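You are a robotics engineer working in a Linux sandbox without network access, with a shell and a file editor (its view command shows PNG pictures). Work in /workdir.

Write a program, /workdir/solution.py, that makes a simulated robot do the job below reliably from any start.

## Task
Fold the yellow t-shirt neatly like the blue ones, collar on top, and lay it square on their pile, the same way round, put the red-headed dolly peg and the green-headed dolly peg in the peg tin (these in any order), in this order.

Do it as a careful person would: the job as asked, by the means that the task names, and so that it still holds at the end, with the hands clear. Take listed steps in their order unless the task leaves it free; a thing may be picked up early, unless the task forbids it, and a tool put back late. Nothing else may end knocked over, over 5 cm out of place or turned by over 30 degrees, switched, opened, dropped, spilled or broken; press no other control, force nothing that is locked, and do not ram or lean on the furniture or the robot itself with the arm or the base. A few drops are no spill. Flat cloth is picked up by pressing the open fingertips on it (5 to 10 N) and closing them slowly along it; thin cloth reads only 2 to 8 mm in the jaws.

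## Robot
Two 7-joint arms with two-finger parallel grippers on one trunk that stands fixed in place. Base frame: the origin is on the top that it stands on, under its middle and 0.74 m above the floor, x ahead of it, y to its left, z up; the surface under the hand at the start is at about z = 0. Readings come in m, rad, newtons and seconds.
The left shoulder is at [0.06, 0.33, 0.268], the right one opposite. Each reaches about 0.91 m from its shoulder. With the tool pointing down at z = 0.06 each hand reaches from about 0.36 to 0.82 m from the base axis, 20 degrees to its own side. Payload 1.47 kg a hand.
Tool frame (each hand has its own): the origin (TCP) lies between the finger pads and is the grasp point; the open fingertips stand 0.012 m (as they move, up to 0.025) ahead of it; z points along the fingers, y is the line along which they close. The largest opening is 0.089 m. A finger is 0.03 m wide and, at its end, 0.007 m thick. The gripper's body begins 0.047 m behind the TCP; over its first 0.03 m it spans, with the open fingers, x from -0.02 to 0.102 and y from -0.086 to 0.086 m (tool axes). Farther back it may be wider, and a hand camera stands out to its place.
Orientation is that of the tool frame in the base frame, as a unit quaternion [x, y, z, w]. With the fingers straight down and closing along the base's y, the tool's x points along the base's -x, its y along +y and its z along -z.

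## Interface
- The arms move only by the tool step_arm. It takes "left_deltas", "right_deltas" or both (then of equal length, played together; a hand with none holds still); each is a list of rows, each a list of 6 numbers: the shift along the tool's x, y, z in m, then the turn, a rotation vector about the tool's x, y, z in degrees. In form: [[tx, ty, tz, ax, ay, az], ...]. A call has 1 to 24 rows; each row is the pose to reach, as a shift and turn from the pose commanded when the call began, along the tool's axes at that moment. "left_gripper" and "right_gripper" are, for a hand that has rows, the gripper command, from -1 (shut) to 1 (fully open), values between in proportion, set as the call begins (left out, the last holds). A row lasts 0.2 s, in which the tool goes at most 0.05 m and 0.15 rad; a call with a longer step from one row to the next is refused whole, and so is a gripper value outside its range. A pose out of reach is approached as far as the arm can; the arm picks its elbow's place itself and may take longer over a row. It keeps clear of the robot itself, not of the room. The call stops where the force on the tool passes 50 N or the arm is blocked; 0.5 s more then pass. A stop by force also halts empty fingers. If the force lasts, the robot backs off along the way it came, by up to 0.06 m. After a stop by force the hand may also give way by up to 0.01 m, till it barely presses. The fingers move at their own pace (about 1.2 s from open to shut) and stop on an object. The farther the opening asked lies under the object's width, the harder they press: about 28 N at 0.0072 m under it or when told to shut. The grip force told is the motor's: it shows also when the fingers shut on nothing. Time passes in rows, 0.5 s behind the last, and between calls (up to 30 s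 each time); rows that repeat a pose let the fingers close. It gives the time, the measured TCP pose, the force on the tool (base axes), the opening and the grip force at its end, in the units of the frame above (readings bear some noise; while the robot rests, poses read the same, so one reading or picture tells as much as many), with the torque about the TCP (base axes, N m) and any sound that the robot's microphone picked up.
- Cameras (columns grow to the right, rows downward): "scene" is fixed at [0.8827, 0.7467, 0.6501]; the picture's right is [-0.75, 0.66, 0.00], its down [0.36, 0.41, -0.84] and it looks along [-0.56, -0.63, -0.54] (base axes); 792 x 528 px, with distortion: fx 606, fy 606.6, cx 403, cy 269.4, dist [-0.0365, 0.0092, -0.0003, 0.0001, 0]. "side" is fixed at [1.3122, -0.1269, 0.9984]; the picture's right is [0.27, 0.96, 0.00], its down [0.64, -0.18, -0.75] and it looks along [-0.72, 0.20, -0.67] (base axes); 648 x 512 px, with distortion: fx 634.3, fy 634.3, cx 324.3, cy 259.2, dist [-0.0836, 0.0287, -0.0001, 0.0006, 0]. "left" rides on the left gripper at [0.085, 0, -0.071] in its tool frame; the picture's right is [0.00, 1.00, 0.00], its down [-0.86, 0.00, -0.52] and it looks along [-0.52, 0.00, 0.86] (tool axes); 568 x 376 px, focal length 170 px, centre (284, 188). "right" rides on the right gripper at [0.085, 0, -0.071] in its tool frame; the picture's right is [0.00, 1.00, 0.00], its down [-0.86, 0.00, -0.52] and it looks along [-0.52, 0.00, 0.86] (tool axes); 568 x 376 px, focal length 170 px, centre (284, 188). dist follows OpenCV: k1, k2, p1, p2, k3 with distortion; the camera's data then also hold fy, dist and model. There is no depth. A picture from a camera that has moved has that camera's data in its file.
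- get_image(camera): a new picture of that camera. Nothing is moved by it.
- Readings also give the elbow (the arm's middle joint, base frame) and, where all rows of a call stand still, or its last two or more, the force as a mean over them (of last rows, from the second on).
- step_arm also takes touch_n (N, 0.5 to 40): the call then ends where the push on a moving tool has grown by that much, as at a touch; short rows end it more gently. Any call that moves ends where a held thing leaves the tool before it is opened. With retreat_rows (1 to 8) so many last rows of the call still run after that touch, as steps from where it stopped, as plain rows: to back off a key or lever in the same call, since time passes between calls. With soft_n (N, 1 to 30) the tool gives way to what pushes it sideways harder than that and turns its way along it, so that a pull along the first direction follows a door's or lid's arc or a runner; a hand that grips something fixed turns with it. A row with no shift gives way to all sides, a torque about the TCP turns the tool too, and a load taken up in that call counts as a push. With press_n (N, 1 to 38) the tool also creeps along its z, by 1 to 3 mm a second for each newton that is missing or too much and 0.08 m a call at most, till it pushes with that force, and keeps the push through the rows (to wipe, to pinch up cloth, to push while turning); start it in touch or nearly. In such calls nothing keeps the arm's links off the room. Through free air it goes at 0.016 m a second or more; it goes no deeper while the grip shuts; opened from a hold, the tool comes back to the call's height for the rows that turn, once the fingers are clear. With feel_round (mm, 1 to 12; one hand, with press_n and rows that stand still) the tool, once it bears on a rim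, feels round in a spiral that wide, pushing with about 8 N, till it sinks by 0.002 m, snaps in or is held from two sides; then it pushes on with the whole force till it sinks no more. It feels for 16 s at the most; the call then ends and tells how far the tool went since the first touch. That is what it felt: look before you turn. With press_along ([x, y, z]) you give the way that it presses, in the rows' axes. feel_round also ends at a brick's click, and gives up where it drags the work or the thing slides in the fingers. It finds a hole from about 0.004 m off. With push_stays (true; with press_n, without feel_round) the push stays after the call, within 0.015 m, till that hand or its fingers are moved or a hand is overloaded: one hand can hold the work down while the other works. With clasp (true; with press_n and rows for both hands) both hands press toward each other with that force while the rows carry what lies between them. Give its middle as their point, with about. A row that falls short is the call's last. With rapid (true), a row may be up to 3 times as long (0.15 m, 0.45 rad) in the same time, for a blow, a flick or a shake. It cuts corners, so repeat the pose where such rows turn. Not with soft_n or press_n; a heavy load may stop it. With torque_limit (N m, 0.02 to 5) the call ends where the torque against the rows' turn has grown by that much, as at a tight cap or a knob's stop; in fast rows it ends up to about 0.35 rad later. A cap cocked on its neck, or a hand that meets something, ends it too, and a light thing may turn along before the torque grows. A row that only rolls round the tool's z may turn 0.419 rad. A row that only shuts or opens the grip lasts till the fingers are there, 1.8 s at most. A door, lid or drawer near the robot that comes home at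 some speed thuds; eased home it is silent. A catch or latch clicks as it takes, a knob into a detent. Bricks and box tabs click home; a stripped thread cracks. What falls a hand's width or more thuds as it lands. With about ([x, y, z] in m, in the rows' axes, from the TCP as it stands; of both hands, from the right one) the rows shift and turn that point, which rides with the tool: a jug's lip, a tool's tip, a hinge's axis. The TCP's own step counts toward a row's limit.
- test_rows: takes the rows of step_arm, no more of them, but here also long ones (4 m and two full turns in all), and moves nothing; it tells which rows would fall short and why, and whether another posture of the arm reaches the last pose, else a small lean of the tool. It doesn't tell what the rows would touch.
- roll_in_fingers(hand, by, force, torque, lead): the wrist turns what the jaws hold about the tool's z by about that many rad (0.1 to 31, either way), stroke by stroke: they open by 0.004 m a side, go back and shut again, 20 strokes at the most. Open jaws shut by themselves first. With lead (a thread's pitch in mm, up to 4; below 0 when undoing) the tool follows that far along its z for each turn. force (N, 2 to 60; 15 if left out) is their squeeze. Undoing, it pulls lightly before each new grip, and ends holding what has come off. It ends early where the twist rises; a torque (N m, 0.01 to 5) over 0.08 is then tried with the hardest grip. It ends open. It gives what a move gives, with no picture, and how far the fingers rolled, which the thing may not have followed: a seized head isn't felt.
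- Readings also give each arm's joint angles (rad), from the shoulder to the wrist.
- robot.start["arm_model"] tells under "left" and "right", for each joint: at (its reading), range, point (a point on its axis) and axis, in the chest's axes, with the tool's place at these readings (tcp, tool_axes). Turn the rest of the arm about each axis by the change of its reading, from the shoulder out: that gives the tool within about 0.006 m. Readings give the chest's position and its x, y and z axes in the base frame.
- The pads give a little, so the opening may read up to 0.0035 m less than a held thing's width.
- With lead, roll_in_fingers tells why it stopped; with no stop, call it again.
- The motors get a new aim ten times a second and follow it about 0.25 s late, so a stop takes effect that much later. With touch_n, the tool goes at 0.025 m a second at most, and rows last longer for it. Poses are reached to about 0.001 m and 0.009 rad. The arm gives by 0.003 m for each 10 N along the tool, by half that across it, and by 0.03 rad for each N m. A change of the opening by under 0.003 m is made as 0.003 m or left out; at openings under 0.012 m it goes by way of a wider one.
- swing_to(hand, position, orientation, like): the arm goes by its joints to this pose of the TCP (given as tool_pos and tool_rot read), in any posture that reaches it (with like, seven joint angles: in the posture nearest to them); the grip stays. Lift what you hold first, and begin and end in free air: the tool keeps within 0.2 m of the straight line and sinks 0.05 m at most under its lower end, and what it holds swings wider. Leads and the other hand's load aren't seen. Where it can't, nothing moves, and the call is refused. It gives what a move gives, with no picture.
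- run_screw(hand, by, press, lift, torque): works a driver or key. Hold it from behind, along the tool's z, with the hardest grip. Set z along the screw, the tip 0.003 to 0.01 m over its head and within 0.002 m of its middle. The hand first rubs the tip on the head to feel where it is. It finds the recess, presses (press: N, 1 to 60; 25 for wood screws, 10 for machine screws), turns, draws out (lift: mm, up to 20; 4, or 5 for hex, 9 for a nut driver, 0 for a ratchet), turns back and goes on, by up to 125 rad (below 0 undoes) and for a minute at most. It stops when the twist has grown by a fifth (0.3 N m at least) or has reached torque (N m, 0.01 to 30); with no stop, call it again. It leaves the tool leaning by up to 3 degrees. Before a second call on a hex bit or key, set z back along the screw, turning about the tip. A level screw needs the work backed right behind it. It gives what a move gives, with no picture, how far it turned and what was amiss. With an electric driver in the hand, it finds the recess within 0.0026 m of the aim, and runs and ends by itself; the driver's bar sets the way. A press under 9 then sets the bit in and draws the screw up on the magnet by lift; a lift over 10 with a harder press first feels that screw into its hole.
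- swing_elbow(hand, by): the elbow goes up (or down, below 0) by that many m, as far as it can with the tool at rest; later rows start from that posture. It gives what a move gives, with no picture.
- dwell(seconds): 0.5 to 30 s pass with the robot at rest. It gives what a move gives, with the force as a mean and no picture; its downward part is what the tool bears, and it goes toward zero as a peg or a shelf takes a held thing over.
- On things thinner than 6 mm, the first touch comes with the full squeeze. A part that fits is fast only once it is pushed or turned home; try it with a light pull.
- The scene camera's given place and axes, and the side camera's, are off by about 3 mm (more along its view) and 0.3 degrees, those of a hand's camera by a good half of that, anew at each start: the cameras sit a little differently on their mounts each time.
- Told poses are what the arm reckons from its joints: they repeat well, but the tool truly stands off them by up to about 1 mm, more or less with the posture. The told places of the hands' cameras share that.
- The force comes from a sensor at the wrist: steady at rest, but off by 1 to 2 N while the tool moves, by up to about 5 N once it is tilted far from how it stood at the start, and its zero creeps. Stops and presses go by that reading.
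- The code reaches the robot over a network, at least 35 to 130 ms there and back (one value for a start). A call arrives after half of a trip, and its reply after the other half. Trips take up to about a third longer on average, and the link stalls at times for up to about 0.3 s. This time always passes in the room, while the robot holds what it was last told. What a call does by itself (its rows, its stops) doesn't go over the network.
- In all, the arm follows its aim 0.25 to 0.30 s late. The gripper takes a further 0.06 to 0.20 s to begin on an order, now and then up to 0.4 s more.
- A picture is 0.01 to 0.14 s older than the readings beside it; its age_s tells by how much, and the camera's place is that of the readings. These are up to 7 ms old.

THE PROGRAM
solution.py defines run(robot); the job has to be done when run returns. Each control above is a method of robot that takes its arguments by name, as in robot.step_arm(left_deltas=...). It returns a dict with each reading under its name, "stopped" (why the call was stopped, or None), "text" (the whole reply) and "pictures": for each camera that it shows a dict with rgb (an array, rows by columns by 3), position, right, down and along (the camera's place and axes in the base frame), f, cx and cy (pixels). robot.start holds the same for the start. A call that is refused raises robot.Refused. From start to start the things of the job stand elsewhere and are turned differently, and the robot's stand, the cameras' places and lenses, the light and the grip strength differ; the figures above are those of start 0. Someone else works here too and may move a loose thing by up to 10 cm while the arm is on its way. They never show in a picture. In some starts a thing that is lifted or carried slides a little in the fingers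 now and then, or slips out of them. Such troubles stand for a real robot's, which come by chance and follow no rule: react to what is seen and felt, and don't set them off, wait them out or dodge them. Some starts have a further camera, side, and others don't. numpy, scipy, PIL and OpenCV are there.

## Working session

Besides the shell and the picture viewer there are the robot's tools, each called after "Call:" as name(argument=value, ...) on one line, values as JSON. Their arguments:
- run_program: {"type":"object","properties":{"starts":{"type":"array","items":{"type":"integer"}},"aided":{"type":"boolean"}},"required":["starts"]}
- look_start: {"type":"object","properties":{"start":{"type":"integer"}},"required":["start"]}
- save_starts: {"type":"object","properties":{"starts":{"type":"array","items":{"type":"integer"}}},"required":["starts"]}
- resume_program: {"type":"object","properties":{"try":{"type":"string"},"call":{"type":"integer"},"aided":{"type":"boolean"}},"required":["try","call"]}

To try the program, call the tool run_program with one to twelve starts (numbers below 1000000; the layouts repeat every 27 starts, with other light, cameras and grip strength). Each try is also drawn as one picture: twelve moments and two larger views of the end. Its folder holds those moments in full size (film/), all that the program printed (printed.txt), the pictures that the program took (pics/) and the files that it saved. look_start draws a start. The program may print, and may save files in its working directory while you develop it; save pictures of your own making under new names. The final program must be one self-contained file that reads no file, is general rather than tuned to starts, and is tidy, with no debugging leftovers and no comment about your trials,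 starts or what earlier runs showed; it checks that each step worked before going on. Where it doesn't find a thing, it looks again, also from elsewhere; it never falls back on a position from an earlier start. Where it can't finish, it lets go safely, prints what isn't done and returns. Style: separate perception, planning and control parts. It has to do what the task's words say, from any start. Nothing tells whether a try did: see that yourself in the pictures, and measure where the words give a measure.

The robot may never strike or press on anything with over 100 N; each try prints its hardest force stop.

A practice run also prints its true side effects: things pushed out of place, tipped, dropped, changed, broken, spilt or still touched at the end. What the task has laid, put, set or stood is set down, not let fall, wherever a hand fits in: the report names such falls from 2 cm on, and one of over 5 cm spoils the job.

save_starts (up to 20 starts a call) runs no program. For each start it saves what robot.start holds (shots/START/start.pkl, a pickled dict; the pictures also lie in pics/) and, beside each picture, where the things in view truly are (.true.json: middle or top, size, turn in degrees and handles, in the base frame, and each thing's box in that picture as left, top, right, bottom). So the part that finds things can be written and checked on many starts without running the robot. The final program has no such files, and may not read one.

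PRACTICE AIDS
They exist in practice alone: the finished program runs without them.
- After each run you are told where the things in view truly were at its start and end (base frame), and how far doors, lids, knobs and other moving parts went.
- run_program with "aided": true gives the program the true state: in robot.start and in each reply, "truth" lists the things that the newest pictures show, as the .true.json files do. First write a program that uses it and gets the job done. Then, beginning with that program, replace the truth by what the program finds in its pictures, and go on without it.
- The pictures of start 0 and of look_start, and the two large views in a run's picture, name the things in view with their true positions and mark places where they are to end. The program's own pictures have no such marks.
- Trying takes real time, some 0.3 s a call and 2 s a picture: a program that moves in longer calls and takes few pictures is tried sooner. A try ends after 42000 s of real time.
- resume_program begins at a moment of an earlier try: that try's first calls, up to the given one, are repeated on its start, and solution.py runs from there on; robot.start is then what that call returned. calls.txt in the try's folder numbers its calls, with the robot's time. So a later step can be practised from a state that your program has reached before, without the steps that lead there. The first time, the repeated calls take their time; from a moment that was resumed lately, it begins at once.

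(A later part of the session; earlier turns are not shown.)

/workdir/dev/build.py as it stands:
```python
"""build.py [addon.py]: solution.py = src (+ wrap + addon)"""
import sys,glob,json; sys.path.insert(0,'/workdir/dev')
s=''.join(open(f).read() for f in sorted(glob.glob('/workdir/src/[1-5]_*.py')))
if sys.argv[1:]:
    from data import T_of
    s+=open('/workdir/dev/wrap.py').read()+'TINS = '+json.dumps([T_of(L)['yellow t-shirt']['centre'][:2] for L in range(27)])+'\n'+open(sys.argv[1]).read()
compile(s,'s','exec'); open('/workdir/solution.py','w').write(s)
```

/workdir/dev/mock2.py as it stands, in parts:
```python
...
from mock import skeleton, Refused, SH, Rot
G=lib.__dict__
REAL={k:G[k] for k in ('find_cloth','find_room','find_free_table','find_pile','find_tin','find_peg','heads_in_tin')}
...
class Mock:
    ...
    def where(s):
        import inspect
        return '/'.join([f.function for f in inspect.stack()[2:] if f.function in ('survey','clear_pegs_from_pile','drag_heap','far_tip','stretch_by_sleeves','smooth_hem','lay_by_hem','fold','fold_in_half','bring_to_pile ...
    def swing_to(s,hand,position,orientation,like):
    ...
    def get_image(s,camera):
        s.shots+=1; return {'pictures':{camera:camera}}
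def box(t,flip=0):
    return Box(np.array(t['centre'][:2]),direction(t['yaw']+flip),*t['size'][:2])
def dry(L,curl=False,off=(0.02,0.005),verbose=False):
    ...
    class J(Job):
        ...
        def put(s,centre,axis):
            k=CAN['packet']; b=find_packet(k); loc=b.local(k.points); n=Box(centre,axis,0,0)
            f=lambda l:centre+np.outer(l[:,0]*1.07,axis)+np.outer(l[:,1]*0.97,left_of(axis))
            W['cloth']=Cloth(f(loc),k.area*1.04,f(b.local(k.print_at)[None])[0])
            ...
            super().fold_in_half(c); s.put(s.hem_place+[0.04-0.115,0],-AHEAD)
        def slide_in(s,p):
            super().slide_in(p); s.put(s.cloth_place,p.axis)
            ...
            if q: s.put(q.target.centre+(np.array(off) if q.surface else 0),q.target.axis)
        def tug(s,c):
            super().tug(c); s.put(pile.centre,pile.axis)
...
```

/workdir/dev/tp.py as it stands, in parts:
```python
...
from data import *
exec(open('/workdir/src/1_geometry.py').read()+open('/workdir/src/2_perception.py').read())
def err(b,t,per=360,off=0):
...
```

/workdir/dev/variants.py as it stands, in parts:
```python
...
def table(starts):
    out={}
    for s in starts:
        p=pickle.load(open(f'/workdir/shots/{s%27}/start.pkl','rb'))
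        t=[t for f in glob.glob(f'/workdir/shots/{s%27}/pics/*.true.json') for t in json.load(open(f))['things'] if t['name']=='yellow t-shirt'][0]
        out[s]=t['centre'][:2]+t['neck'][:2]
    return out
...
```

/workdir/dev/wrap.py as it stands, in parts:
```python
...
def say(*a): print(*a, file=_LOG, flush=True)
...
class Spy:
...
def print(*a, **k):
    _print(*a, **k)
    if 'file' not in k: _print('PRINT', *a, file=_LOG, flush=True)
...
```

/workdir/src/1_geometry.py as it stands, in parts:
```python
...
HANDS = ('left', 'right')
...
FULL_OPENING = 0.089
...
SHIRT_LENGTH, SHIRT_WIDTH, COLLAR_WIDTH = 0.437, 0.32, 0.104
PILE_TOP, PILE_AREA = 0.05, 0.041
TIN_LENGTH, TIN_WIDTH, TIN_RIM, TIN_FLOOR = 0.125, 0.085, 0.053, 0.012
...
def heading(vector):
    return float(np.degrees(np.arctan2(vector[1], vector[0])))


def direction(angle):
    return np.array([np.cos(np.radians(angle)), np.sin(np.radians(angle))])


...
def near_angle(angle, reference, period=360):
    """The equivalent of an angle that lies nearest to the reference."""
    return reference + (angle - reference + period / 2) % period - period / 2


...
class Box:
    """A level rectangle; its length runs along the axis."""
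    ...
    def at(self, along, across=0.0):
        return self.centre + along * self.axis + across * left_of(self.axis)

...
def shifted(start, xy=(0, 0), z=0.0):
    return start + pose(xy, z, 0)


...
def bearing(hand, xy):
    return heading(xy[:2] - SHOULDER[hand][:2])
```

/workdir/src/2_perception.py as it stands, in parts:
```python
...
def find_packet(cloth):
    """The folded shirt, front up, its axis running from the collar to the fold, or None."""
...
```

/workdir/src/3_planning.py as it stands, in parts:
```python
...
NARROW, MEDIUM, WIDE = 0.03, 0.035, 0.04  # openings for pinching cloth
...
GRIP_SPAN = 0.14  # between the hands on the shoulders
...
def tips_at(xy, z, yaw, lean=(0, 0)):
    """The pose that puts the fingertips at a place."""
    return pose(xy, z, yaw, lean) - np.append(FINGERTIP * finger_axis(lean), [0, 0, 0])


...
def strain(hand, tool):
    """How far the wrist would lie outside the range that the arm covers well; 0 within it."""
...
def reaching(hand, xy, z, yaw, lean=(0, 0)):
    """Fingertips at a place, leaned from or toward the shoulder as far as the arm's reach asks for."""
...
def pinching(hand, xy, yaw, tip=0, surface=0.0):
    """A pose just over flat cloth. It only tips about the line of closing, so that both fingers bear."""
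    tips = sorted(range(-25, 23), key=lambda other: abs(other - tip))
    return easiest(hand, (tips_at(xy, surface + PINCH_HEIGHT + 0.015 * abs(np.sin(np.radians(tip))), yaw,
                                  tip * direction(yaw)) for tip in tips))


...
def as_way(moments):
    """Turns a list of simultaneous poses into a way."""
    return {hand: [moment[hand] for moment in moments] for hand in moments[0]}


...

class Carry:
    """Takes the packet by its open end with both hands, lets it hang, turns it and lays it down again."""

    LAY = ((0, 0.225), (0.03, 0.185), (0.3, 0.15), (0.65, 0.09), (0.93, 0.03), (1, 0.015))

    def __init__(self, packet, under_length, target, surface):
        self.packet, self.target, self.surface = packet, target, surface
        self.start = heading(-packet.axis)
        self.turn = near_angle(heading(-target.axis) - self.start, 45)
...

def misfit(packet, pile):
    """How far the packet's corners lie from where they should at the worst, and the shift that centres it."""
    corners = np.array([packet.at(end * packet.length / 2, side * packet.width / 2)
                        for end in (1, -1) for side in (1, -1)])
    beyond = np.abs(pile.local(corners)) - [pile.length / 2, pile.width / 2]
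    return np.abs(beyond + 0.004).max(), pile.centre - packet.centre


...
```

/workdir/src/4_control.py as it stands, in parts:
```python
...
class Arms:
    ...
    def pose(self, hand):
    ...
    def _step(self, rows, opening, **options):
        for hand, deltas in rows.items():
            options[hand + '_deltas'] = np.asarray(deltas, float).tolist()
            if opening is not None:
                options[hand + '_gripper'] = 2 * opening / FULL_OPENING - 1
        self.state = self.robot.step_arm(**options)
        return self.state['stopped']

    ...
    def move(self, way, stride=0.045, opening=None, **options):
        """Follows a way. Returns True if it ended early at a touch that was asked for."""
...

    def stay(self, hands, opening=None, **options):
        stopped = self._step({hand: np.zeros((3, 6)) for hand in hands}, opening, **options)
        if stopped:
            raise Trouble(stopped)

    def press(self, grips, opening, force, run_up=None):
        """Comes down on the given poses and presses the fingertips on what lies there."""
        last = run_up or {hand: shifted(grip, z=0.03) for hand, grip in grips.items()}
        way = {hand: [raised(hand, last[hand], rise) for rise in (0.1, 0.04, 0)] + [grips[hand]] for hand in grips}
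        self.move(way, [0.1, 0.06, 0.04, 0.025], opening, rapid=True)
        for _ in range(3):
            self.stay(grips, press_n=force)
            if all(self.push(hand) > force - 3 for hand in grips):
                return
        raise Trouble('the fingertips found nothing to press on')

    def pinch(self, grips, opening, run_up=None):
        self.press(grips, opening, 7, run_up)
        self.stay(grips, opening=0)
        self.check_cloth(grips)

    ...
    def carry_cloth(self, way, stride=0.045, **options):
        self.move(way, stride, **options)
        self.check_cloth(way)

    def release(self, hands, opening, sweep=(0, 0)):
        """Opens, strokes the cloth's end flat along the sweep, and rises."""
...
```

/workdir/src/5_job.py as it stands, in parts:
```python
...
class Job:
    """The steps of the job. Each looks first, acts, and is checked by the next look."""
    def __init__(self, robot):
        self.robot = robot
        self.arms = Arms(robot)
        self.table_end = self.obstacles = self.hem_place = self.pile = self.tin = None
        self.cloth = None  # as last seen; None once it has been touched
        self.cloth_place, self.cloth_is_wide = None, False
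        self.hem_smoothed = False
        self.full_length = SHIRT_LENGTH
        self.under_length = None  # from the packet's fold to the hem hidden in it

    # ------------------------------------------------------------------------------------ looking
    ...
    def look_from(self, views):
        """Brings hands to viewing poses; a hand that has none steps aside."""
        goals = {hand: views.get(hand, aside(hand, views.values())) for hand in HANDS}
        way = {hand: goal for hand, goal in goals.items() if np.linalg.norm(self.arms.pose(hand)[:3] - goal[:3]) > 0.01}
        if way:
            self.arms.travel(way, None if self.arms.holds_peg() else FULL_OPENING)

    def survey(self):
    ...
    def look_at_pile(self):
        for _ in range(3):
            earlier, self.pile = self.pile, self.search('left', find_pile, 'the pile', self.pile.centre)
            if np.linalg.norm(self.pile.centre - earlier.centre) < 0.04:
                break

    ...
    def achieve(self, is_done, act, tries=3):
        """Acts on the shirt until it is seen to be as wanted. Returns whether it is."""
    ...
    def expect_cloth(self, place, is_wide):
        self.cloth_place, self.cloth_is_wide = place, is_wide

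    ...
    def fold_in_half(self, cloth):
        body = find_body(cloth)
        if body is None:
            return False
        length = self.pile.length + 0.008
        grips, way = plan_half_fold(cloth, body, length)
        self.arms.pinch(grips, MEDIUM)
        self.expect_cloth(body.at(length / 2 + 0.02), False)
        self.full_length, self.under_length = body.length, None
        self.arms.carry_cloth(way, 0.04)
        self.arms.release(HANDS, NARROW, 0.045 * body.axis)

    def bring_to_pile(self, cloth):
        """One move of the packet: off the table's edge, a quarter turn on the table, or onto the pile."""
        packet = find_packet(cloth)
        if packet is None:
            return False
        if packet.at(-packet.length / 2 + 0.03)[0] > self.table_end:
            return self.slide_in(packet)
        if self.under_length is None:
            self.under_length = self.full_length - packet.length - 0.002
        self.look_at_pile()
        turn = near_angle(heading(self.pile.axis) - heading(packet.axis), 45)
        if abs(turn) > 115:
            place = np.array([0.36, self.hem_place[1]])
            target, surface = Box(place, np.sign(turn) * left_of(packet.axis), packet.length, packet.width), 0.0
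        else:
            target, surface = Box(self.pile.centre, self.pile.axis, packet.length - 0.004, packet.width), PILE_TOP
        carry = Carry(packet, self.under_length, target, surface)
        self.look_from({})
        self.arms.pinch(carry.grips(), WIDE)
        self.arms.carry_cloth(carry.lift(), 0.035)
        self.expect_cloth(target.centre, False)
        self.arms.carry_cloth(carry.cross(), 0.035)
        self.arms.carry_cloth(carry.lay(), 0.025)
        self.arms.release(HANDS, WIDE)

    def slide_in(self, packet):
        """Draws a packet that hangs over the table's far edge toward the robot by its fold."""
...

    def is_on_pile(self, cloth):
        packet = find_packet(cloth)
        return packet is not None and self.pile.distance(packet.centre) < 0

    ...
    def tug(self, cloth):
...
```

```bash
cd /workdir; cp -r src src_015 && python3 - <<'E'
import re
p='src/3_planning.py'; s=open(p).read()
a=s.index('class Carry:'); b=s.index('def misfit')
s=s[:a]+'''def plan_spin(packet, goal):
    """A press on the middle of the packet, and the way that slides and turns it to the goal."""
    turn = near_angle(heading(goal.axis) - heading(packet.axis), 0)
    middle = near_angle(heading(packet.axis) + turn / 2, bearing('right', packet.centre) + 180, 180)
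    grip = tips_at(packet.centre, 0.0, middle - turn / 2)
    return {'right': grip}, {'right': [tips_at(packet.centre + min(1, 3 * share) * (goal.centre - packet.centre), 0.0,
                                               grip[3] + share * turn) for share in (1 / 3, 2 / 3, 1)]}


class Carry:
    """Takes the packet by its open end with both hands, lets it hang, and lays it on the pile."""

    HIGH = 0.285
    LAY = ((0, 1.3), (0.03, 1.07), (0.3, 0.87), (0.65, 0.55), (0.93, 0.18), (1, 0.09))

    def __init__(self, cloth, packet, pile):
        self.packet, self.pile = packet, pile
        self.top = (packet.at(packet.length / 2) - cloth.print_at) @ packet.axis + PRINT_TO_COLLAR
        under = SHIRT_LENGTH - FOLD_LOSS - self.top
        # One fingertip bears well inside the hem that is hidden underneath, the other near the shoulder's edge.
        self.hang = min(under - 0.036, self.top - 0.02 - WIDE)
        self.opening = min(self.top - 0.02 - self.hang, 0.06)

    @staticmethod
    def places(box, along):
        """For each hand its place, yaw and tip. They lean apart, the one whose camera faces the other more so."""
        return [(hand, box.at(along, side * (GRIP_SPAN / 2 - 0.004)), heading(box.axis) + 270, tip)
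                for hand, side, tip in zip(HANDS, (1, -1), (12, -21))]

    def pair(self, box, along, z):
        """Both hands over a place, or as much short of it as the arms' reach asks for."""
        for short in np.arange(0, 0.1, 0.004):
            poses = {hand: reaching(hand, xy, z, yaw, tip * direction(yaw))
                     for hand, xy, yaw, tip in self.places(box, along - short)}
            if not any(strain(hand, tool) for hand, tool in poses.items()):
                break
        return poses

    def grips(self):
        along = self.packet.length / 2 - self.hang - self.opening / 2
        return {hand: pinching(hand, xy, yaw, tip) for hand, xy, yaw, tip in self.places(self.packet, along)}

    def lift(self):
        return as_way([self.pair(self.packet, self.packet.length / 2 - self.opening / 2 - share * self.hang, z)
                       for share, z in ((0.86, 0.45 * self.hang), (0.45, self.hang), (0.2, self.HIGH))])

    def cross(self):
        start = self.packet.at(self.packet.length / 2 - self.opening / 2 - 0.2 * self.hang)
        end = self.pile.at(self.top / 2 - 0.008)
        return as_way([self.pair(Box(start + share * (end - start), self.pile.axis, 0, 0), 0, self.HIGH)
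                       for share in np.linspace(0, 1, 7)[1:]])

    def lay(self):
        reach = self.hang + self.opening / 2 - 0.014
        return as_way([self.pair(self.pile, self.top / 2 - 0.008 - share * reach, PILE_TOP + rise * (self.hang + 0.015))
                       for share, rise in self.LAY])


'''+s[b:]
open(p,'w').write(s)
p='src/1_geometry.py'; s=open(p).read()
s=s.replace("PILE_TOP, PILE_AREA","PRINT_TO_COLLAR = 0.158\nFOLD_LOSS = 0.027  # the length of cloth that goes into the round of a thick fold\nPILE_TOP, PILE_AREA",1)
open(p,'w').write(s)
p='src/5_job.py'; s=open(p).read()
a=s.index('    def bring_to_pile'); b=s.index('    def is_on_pile')
s=s[:a]+'''    def packet_place(self):
        """Where the packet is turned the pile's way round: on the open table, well inside its far edge."""
        return Box(np.array([min(0.42, self.table_end - 0.15), self.hem_place[1]]), self.pile.axis, 0, 0)

    def spin(self, packet):
        """Presses on the packet's middle with spread fingers, and slides and turns it on the table."""
        grips, way = plan_spin(packet, self.packet_place())
        self.look_from({'right': shifted(grips['right'], z=0.15)})
        self.arms.press(grips, FULL_OPENING, 5)
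        self.expect_cloth(self.packet_place().centre, False)
        sunk = self.arms.pose('right')[2] - grips['right'][2] - 0.0015
        self.arms.move({'right': [shifted(tool, z=sunk) for tool in way['right']]}, 0.015, press_n=5)
        self.arms.move({'right': shifted(self.arms.pose('right'), z=0.09)})

    def bring_to_pile(self, cloth):
        """One move of the packet: a turn on the table, or the carry onto the pile."""
        packet = find_packet(cloth)
        if packet is None:
            return False
        if packet.axis @ self.pile.axis < np.cos(np.radians(20)):
            return self.spin(packet)
        self.look_at_pile()
        carry = Carry(cloth, packet, self.pile)
        self.look_from({})
        self.arms.pinch(carry.grips(), carry.opening)
        self.arms.carry_cloth(carry.lift(), 0.035)
        self.expect_cloth(self.pile.centre, False)
        self.arms.carry_cloth(carry.cross(), 0.035)
        self.arms.carry_cloth(carry.lay(), 0.025)
        self.arms.release(HANDS, WIDE, -0.035 * self.pile.axis)

'''+s[b:]
s=s.replace("length = self.pile.length + 0.008","length = self.pile.length")
s=s.replace("        self.full_length, self.under_length = body.length, None\n","")
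s=s.replace("        self.full_length = SHIRT_LENGTH\n        self.under_length = None  # from the packet's fold to the hem hidden in it\n","")
open(p,'w').write(s)
p='src/4_control.py'; s=open(p).read()
s=s.replace('''    def stay(self, hands, opening=None, **options):
        stopped = self._step({hand: np.zeros((3, 6)) for hand in hands}, opening, **options)''','''    def stay(self, hands, rows, opening=None, **options):
        stopped = self._step({hand: np.zeros((rows, 6)) for hand in hands}, opening, **options)''')
s=s.replace("self.stay(grips, press_n=force)","self.stay(grips, 3, press_n=force)").replace("self.stay(grips, opening=0)","self.stay(grips, 1, opening=0)")
open(p,'w').write(s)
p='dev/mock2.py'; s=open(p).read()
a=s.index("        def slide_in(s,p):"); b=s.index("        def tug(s,c):")
s=s[:a]+'''        def spin(s,p):
            super().spin(p); s.put(s.cloth_place,pile.axis)
        def bring_to_pile(s,c):
            was=find_packet(c).axis[0]>0; super().bring_to_pile(c)
            if was: s.put(pile.centre+off,pile.axis)
'''+s[b:]
s=s.replace("'slide_in'","'spin'").replace("G=lib.__dict__","G=lib.__dict__; G.setdefault('VARIANT',dict(depth=0.022,turn=-90,opening=0.03))")
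open(p,'w').write(s)
E
grep -n "c[0-9]*\] .*pinch" runs/015_start0/log.txt | cut -c1-190 | head -24; cat dev/lib.py; timeout 550 python3 dev/mock2.py v 26 | tail -75 | head -50 | cut -c1-200
```

```text
22:[117s t=16.9 c10] stretch_by_sleeves/pinch/press l:[ 0.371 -0.07   0.03 ] F[ 0.2  0.3 -0.2] w30.4 r:[ 0.233 -0.191  0.031] F[-0.3  0.1  0.5] w30.1 
23:[189s t=18.2 c11] stretch_by_sleeves/pinch/press/stay l:[ 0.373 -0.07   0.027] F[-1.6  1.3  8.9] w30.7 r:[ 0.234 -0.191  0.028] F[-0.2 -0.7  6.4] w30.1 
24:[560s t=24.2 c12] stretch_by_sleeves/pinch/stay l:[ 0.373 -0.07   0.027] F[-0.7  1.   6.9] w4.0 r:[ 0.234 -0.19   0.028] F[ 1.5 -0.1  6.4] w3.7 
45:[1516s t=42.1 c25] lay_by_hem/pinch/press l:[0.478 0.122 0.031] F[ 0.  -0.1 -0.1] w30.4 r:[ 0.492 -0.153  0.03 ] F[ 0.  -0.1  0. ] w30.1 
46:[1578s t=43.4 c26] lay_by_hem/pinch/press/stay l:[0.479 0.121 0.027] F[-2.1  0.3  8.4] w30.7 r:[ 0.493 -0.152  0.027] F[-2.  -0.4  8.2] w30.4 
47:[1980s t=49.4 c27] lay_by_hem/pinch/stay l:[0.48  0.12  0.027] F[-0.3 -0.9  7.7] w3.7 r:[ 0.493 -0.15   0.027] F[-0.4  1.5  8.1] w3.7 
75:[2722s t=76.5 c45] fold_side/fold/pinch/press l:[ 0.533 -0.185  0.032] F[-0.2 -0.2  0.1] w29.5 r:[ 0.23  -0.207  0.032] F[-0.3 -0.2  0.5] w30.1 
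76:[2766s t=77.8 c46] fold_side/fold/pinch/press/stay l:[ 0.533 -0.186  0.027] F[-0.7  0.9  6.1] w30.1 r:[ 0.231 -0.207  0.029] F[-2.   0.8  7.9] w30.7 
77:[2862s t=79.8 c47] fold_side/fold/pinch/stay l:[ 0.534 -0.187  0.027] F[0.  0.7 5.8] w2.8 r:[ 0.232 -0.206  0.029] F[0.1 0.9 6.1] w2.5 
87:[3056s t=89.4 c54] fold_side/fold/pinch/press l:[0.249 0.162 0.032] F[ 0.2 -0.1  0.3] w30.1 r:[0.549 0.095 0.03 ] F[-0.1 -0.1  0.1] w30.1 
88:[3097s t=90.6 c55] fold_side/fold/pinch/press/stay l:[0.25  0.161 0.028] F[-2.1 -0.7  7.6] w30.4 r:[0.55  0.096 0.027] F[-0.9 -0.8  6.4] w30.4 
89:[3194s t=92.9 c56] fold_side/fold/pinch/stay l:[0.252 0.16  0.028] F[ 0.  -1.6  7.4] w4.0 r:[0.552 0.096 0.027] F[ 0.1 -1.2  6.4] w2.8 
99:[3425s t=103.1 c63] fold_in_half/pinch/press l:[0.17  0.038 0.031] F[0.3 0.  0.5] w34.7 r:[ 0.168 -0.106  0.032] F[0.1 0.2 0.1] w35.3 
100:[3467s t=104.3 c64] fold_in_half/pinch/press/stay l:[0.171 0.038 0.029] F[0.9 1.  6.1] w34.7 r:[ 0.168 -0.106  0.028] F[ 0.6 -0.9  6.1] w35.7 
101:[3736s t=110.4 c65] fold_in_half/pinch/stay l:[0.171 0.037 0.029] F[ 0.5 -0.4  7.7] w3.7 r:[ 0.169 -0.104  0.029] F[1.9 0.6 6.1] w4.3 
116:[4252s t=129.1 c75] bring_to_pile/pinch/press l:[0.581 0.03  0.034] F[ 0.1 -0.1  2. ] w40.3 r:[ 0.581 -0.116  0.034] F[0.2 0.1 0.6] w39.7 
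117:[4320s t=130.4 c76] bring_to_pile/pinch/press/stay l:[0.582 0.029 0.033] F[-0.5  1.5  6.1] w40.9 r:[ 0.582 -0.115  0.031] F[-0.4 -0.9  5.6] w40.0 
118:[4495s t=132.8 c77] bring_to_pile/pinch/stay l:[0.582 0.028 0.034] F[ 0.5 -0.3  5.3] w6.8 r:[ 0.581 -0.114  0.031] F[-0.8  0.2  5. ] w5.9 
142:[5286s t=153.4 c92] stretch_by_sleeves/pinch/press l:[0.29  0.032 0.031] F[0.  0.2 0.9] w29.5 r:[ 0.44  -0.176  0.034] F[ 0.2 -0.7  3.6] w30.1 
143:[5339s t=154.6 c93] stretch_by_sleeves/pinch/press/stay l:[0.29  0.031 0.029] F[-0.4  1.7  7. ] w30.1 r:[ 0.441 -0.176  0.033] F[-1.2 -0.5  5.9] w30.4 
144:[5677s t=160.7 c94] stretch_by_sleeves/pinch/stay l:[0.291 0.031 0.029] F[0.9 0.  5. ] w4.7 r:[ 0.441 -0.175  0.033] F[-0.2  1.1  5.9] w5.3 
import sys,time,glob; sys.path.insert(0,'/workdir/dev')
from data import *
VARIANT={'depth':0.022,'turn':-90,'opening':0.03}
exec(''.join(open(f).read() for f in sorted(glob.glob('/workdir/src/[1-5]_*.py'))))
('stretch_by_sleeves/stretch_by_sleeves/pinch', 3, 0.6, {'left': [0.35, -0.051, 0.031], 'right': [0.223, -0.181, 0.032]})
('stretch_by_sleeves/stretch_by_sleeves/pinch', 1, 0.2, {'left': [0.35, -0.051, 0.031], 'right': [0.223, -0.181, 0.032]})
('stretch_by_sleeves/stretch_by_sleeves/carry_cloth', 15, 3.0, {'left': [0.42, 0.14, 0.363], 'right': [0.42, -0.22, 0.363]})
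('stretch_by_sleeves/stretch_by_sleeves/carry_cloth', 9, np.float64(1.1), {'left': [0.42, 0.167, 0.362], 'right': [0.42, -0.247, 0.362]})
('stretch_by_sleeves/stretch_by_sleeves/carry_cloth', 15, 3.0, {'left': [0.24, 0.133, 0.07], 'right': [0.241, -0.212, 0.07]})
('stretch_by_sleeves/stretch_by_sleeves/release', 6, 1.2, {'left': [0.24, 0.133, 0.16], 'right': [0.241, -0.212, 0.16]})
('look_from', 5, 1.0, {'left': [0.35, 0.3, 0.27], 'right': [0.304, -0.04, 0.359]})
('lay_by_hem/lay_by_hem/pinch', 9, 1.8, {'left': [0.484, 0.086, 0.031], 'right': [0.468, -0.194, 0.031]})
('lay_by_hem/lay_by_hem/pinch', 3, 0.6, {'left': [0.484, 0.086, 0.031], 'right': [0.468, -0.194, 0.031]})
('lay_by_hem/lay_by_hem/pinch', 1, 0.2, {'left': [0.484, 0.086, 0.031], 'right': [0.468, -0.194, 0.031]})
('lay_by_hem/lay_by_hem/carry_cloth', 12, 2.4, {'left': [0.25, 0.095, 0.453], 'right': [0.25, -0.175, 0.453]})
('lay_by_hem/lay_by_hem/carry_cloth', 4, np.float64(0.6), {'left': [0.25, 0.11, 0.451], 'right': [0.25, -0.19, 0.451]})
('lay_by_hem/lay_by_hem/carry_cloth', 17, 3.4, {'left': [0.54, 0.106, 0.035], 'right': [0.54, -0.186, 0.035]})
('lay_by_hem/lay_by_hem/release', 6, 1.2, {'left': [0.54, 0.106, 0.125], 'right': [0.54, -0.186, 0.125]})
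('look_from', 4, 0.8, {'left': [0.35, 0.3, 0.27], 'right': [0.305, -0.04, 0.359]})
('fold/pinch', 11, 2.2, {'left': [0.536, -0.179, 0.031], 'right': [0.237, -0.215, 0.032]})
('fold/pinch', 3, 0.6, {'left': [0.536, -0.179, 0.031], 'right': [0.237, -0.215, 0.032]})
('fold/pinch', 1, 0.2, {'left': [0.536, -0.179, 0.031], 'right': [0.237, -0.215, 0.032]})
('fold/carry_cloth', 9, 1.8, {'left': [0.536, -0.118, 0.044], 'right': [0.237, -0.082, 0.044]})
('fold/release/release', 6, 1.2, {'left': [0.536, -0.118, 0.134], 'right': [0.237, -0.082, 0.134]})
('look_from', 5, 1.0, {'left': [0.35, 0.3, 0.27], 'right': [0.311, -0.031, 0.359]})
('fold/pinch', 9, 1.8, {'left': [0.231, 0.144, 0.031], 'right': [0.536, 0.096, 0.031]})
('fold/pinch', 3, 0.6, {'left': [0.231, 0.144, 0.031], 'right': [0.536, 0.096, 0.031]})
('fold/pinch', 1, 0.2, {'left': [0.231, 0.144, 0.031], 'right': [0.536, 0.096, 0.031]})
('fold/carry_cloth', 9, 1.8, {'left': [0.231, -0.012, 0.044], 'right': [0.536, 0.035, 0.044]})
('fold/release/release', 6, 1.2, {'left': [0.231, -0.012, 0.134], 'right': [0.536, 0.035, 0.134]})
('look_from', 4, 0.8, {'left': [0.35, 0.316, 0.27], 'right': [0.308, 0.016, 0.359]})
('fold_in_half/fold_in_half/pinch', 9, 1.8, {'left': [0.158, 0.032, 0.032], 'right': [0.158, -0.112, 0.032]})
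('fold_in_half/fold_in_half/pinch', 3, 0.6, {'left': [0.158, 0.032, 0.032], 'right': [0.158, -0.112, 0.032]})
('fold_in_half/fold_in_half/pinch', 1, 0.2, {'left': [0.158, 0.032, 0.032], 'right': [0.158, -0.112, 0.032]})
('fold_in_half/fold_in_half/carry_cloth', 17, 3.4, {'left': [0.567, 0.032, 0.041], 'right': [0.567, -0.112, 0.041]})
('fold_in_half/fold_in_half/release', 9, 1.8, {'left': [0.612, 0.032, 0.131], 'right': [0.612, -0.112, 0.131]})
('look_from', 6, 1.2, {'left': [0.35, 0.3, 0.27], 'right': [0.442, -0.04, 0.273]})
('bring_to_pile/bring_to_pile/spin/spin/look_from', 9, 1.8, {'right': [0.485, -0.04, 0.175]})
('bring_to_pile/bring_to_pile/spin/spin', 5, 1.0, {'right': [0.485, -0.04, 0.025]})
('bring_to_pile/bring_to_pile/spin/spin', 3, 0.6, {'right': [0.485, -0.04, 0.025]})
('bring_to_pile/bring_to_pile/spin/spin', 24, 4.8, {'right': [0.42, -0.04, 0.025]})
('bring_to_pile/bring_to_pile/spin/spin', 3, 0.6, {'right': [0.42, -0.04, 0.025]})
('bring_to_pile/bring_to_pile/spin/spin', 2, 0.4, {'right': [0.42, -0.04, 0.117]})
('look_from', 2, 0.4, {'right': [0.381, -0.04, 0.273]})
('bring_to_pile/bring_to_pile/look_from', 2, 0.4, {'left': [0.372, 0.462, 0.273], 'right': [0.35, -0.2, 0.27]})
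('bring_to_pile/bring_to_pile/look_from', 2, 0.4, {'left': [0.35, 0.3, 0.27]})
('bring_to_pile/bring_to_pile/pinch', 10, 2.0, {'left': [0.369, 0.031, 0.034], 'right': [0.369, -0.115, 0.035]})
('bring_to_pile/bring_to_pile/pinch', 3, 0.6, {'left': [0.369, 0.031, 0.034], 'right': [0.369, -0.115, 0.035]})
('bring_to_pile/bring_to_pile/pinch', 1, 0.2, {'left': [0.369, 0.031, 0.034], 'right': [0.369, -0.115, 0.035]})
('bring_to_pile/bring_to_pile/carry_cloth', 10, 2.0, {'left': [0.486, 0.031, 0.312], 'right': [0.486, -0.115, 0.311]})
('bring_to_pile/bring_to_pile/carry_cloth', 18, 3.6, {'left': [0.506, 0.533, 0.309], 'right': [0.497, 0.382, 0.304]})
('bring_to_pile/bring_to_pile/carry_cloth', 14, 2.8, {'left': [0.354, 0.533, 0.089], 'right': [0.354, 0.387, 0.088]})
('bring_to_pile/bring_to_pile/release', 9, 1.8, {'left': [0.319, 0.533, 0.179], 'right': [0.319, 0.387, 0.178]})
('look_from', 6, 1.2, {'left': [0.372, 0.462, 0.273], 'right': [0.35, -0.2, 0.27]})
```

```bash
cd /workdir; cat > dev/a_tail.py <<'E'
VARIANT = {'depth':0.022,'turn':-90,'opening':0.03}
def _snap_after(name, cams):
    old = getattr(Arms, name)
    def f(self, *a, **k):
        try: return old(self, *a, **k)
        finally:
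            for c in cams:
                try: self.robot.get_image(camera=c)
                except self.robot.Refused: pass
    setattr(Arms, name, f)
_snap_after('carry_cloth', ('scene', 'side'))
_snap_after('pinch', ('scene', 'side', 'right'))
_snap_after('release', ('scene', 'side'))
def run(robot):
    r = Spy(robot); r.cap = robot.start['t'] + 85
    job = Job(r)
    try:
        job.survey(); job.cloth_is_wide = True
        say(job.achieve(lambda cloth: find_packet(cloth) is not None, job.fold_in_half, 1)
            and job.achieve(job.is_on_pile, job.bring_to_pile, 2) and job.achieve(job.is_centred, job.tug, 1))
    except Enough: print('time cap')
E
python3 dev/build.py dev/a_tail.py; timeout 500 python3 dev/mock2.py q 0 16 24 2 | cut -c1-220
```

```text
Done: the yellow shirt lies folded on the pile, and both pegs are in the tin.
L 0 t 165.1 calls 84 shots 24
Done: the yellow shirt lies folded on the pile, and both pegs are in the tin.
L 16 t 154.5 calls 79 shots 23
Done: the yellow shirt lies folded on the pile, and both pegs are in the tin.
L 24 t 174.7 calls 90 shots 25
Done: the yellow shirt lies folded on the pile, and both pegs are in the tin.
L 2 t 156.1 calls 80 shots 23
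```

Call:
resume_program(try="007_start26", call=54, aided=true)

```text
start 26: the program ran to its end; ended at 160 s after 65 calls; force stops 0; side effects: none; picture: runs/016_start26/film.png
truly, at the start (base frame, m): yellow t-shirt middle [0.303, -0.112, 0.032], its own corners (two of the hem, then the upper outer ends) [[0.28, -0.035, 0.001], [0.304, -0.104, 0.001], [0.217, -0.183, 0.001], [0.365, -0.04, 0.001]], the middle of its top edge [0.3, -0.199, 0.005], 21% lying open; red-headed dolly peg middle [0.439, 0.236, 0.016], turned 47.0 degrees; peg tin top [0.342, 0.255, 0.012], turned 90.0 degrees; green-headed dolly peg middle [0.559, 0.242, 0.015], turned -139.0 degrees; folded blue t-shirt middle [0.413, 0.46, 0.039], turned 89.0 degrees; peg tin middle [0.342, 0.255, 0.031], turned 90.0 degrees; peg board middle [0.42, 0.255, 0.004], turned 90.0 degrees; folded blue t-shirt middle [0.414, 0.47, 0.018], turned 86.0 degrees; linen board middle [0.414, 0.465, 0.004], turned 87.0 degrees
truly, at the end (base frame, m): yellow t-shirt middle [0.418, 0.466, 0.063], its own corners (two of the hem, then the upper outer ends) [[0.339, 0.419, 0.06], [0.352, 0.497, 0.057], [0.411, 0.519, 0.059], [0.418, 0.425, 0.059]], the middle of its top edge [0.321, 0.465, 0.051], 29% lying open; red-headed dolly peg middle [0.439, 0.236, 0.016], turned 47.0 degrees; peg tin top [0.342, 0.255, 0.012], turned 90.0 degrees; green-headed dolly peg middle [0.559, 0.242, 0.015], turned -139.0 degrees; folded blue t-shirt middle [0.413, 0.46, 0.039], turned 89.0 degrees; folded blue t-shirt middle [0.414, 0.47, 0.018], turned 86.0 degrees; linen board middle [0.414, 0.465, 0.004], turned 87.0 degrees; peg tin middle [0.342, 0.255, 0.031], turned 90.0 degrees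; ironing basket middle [0.432, -0.423, 0.04], turned 172.0 degrees; peg board middle [0.42, 0.255, 0.004], turned 90.0 degrees
```

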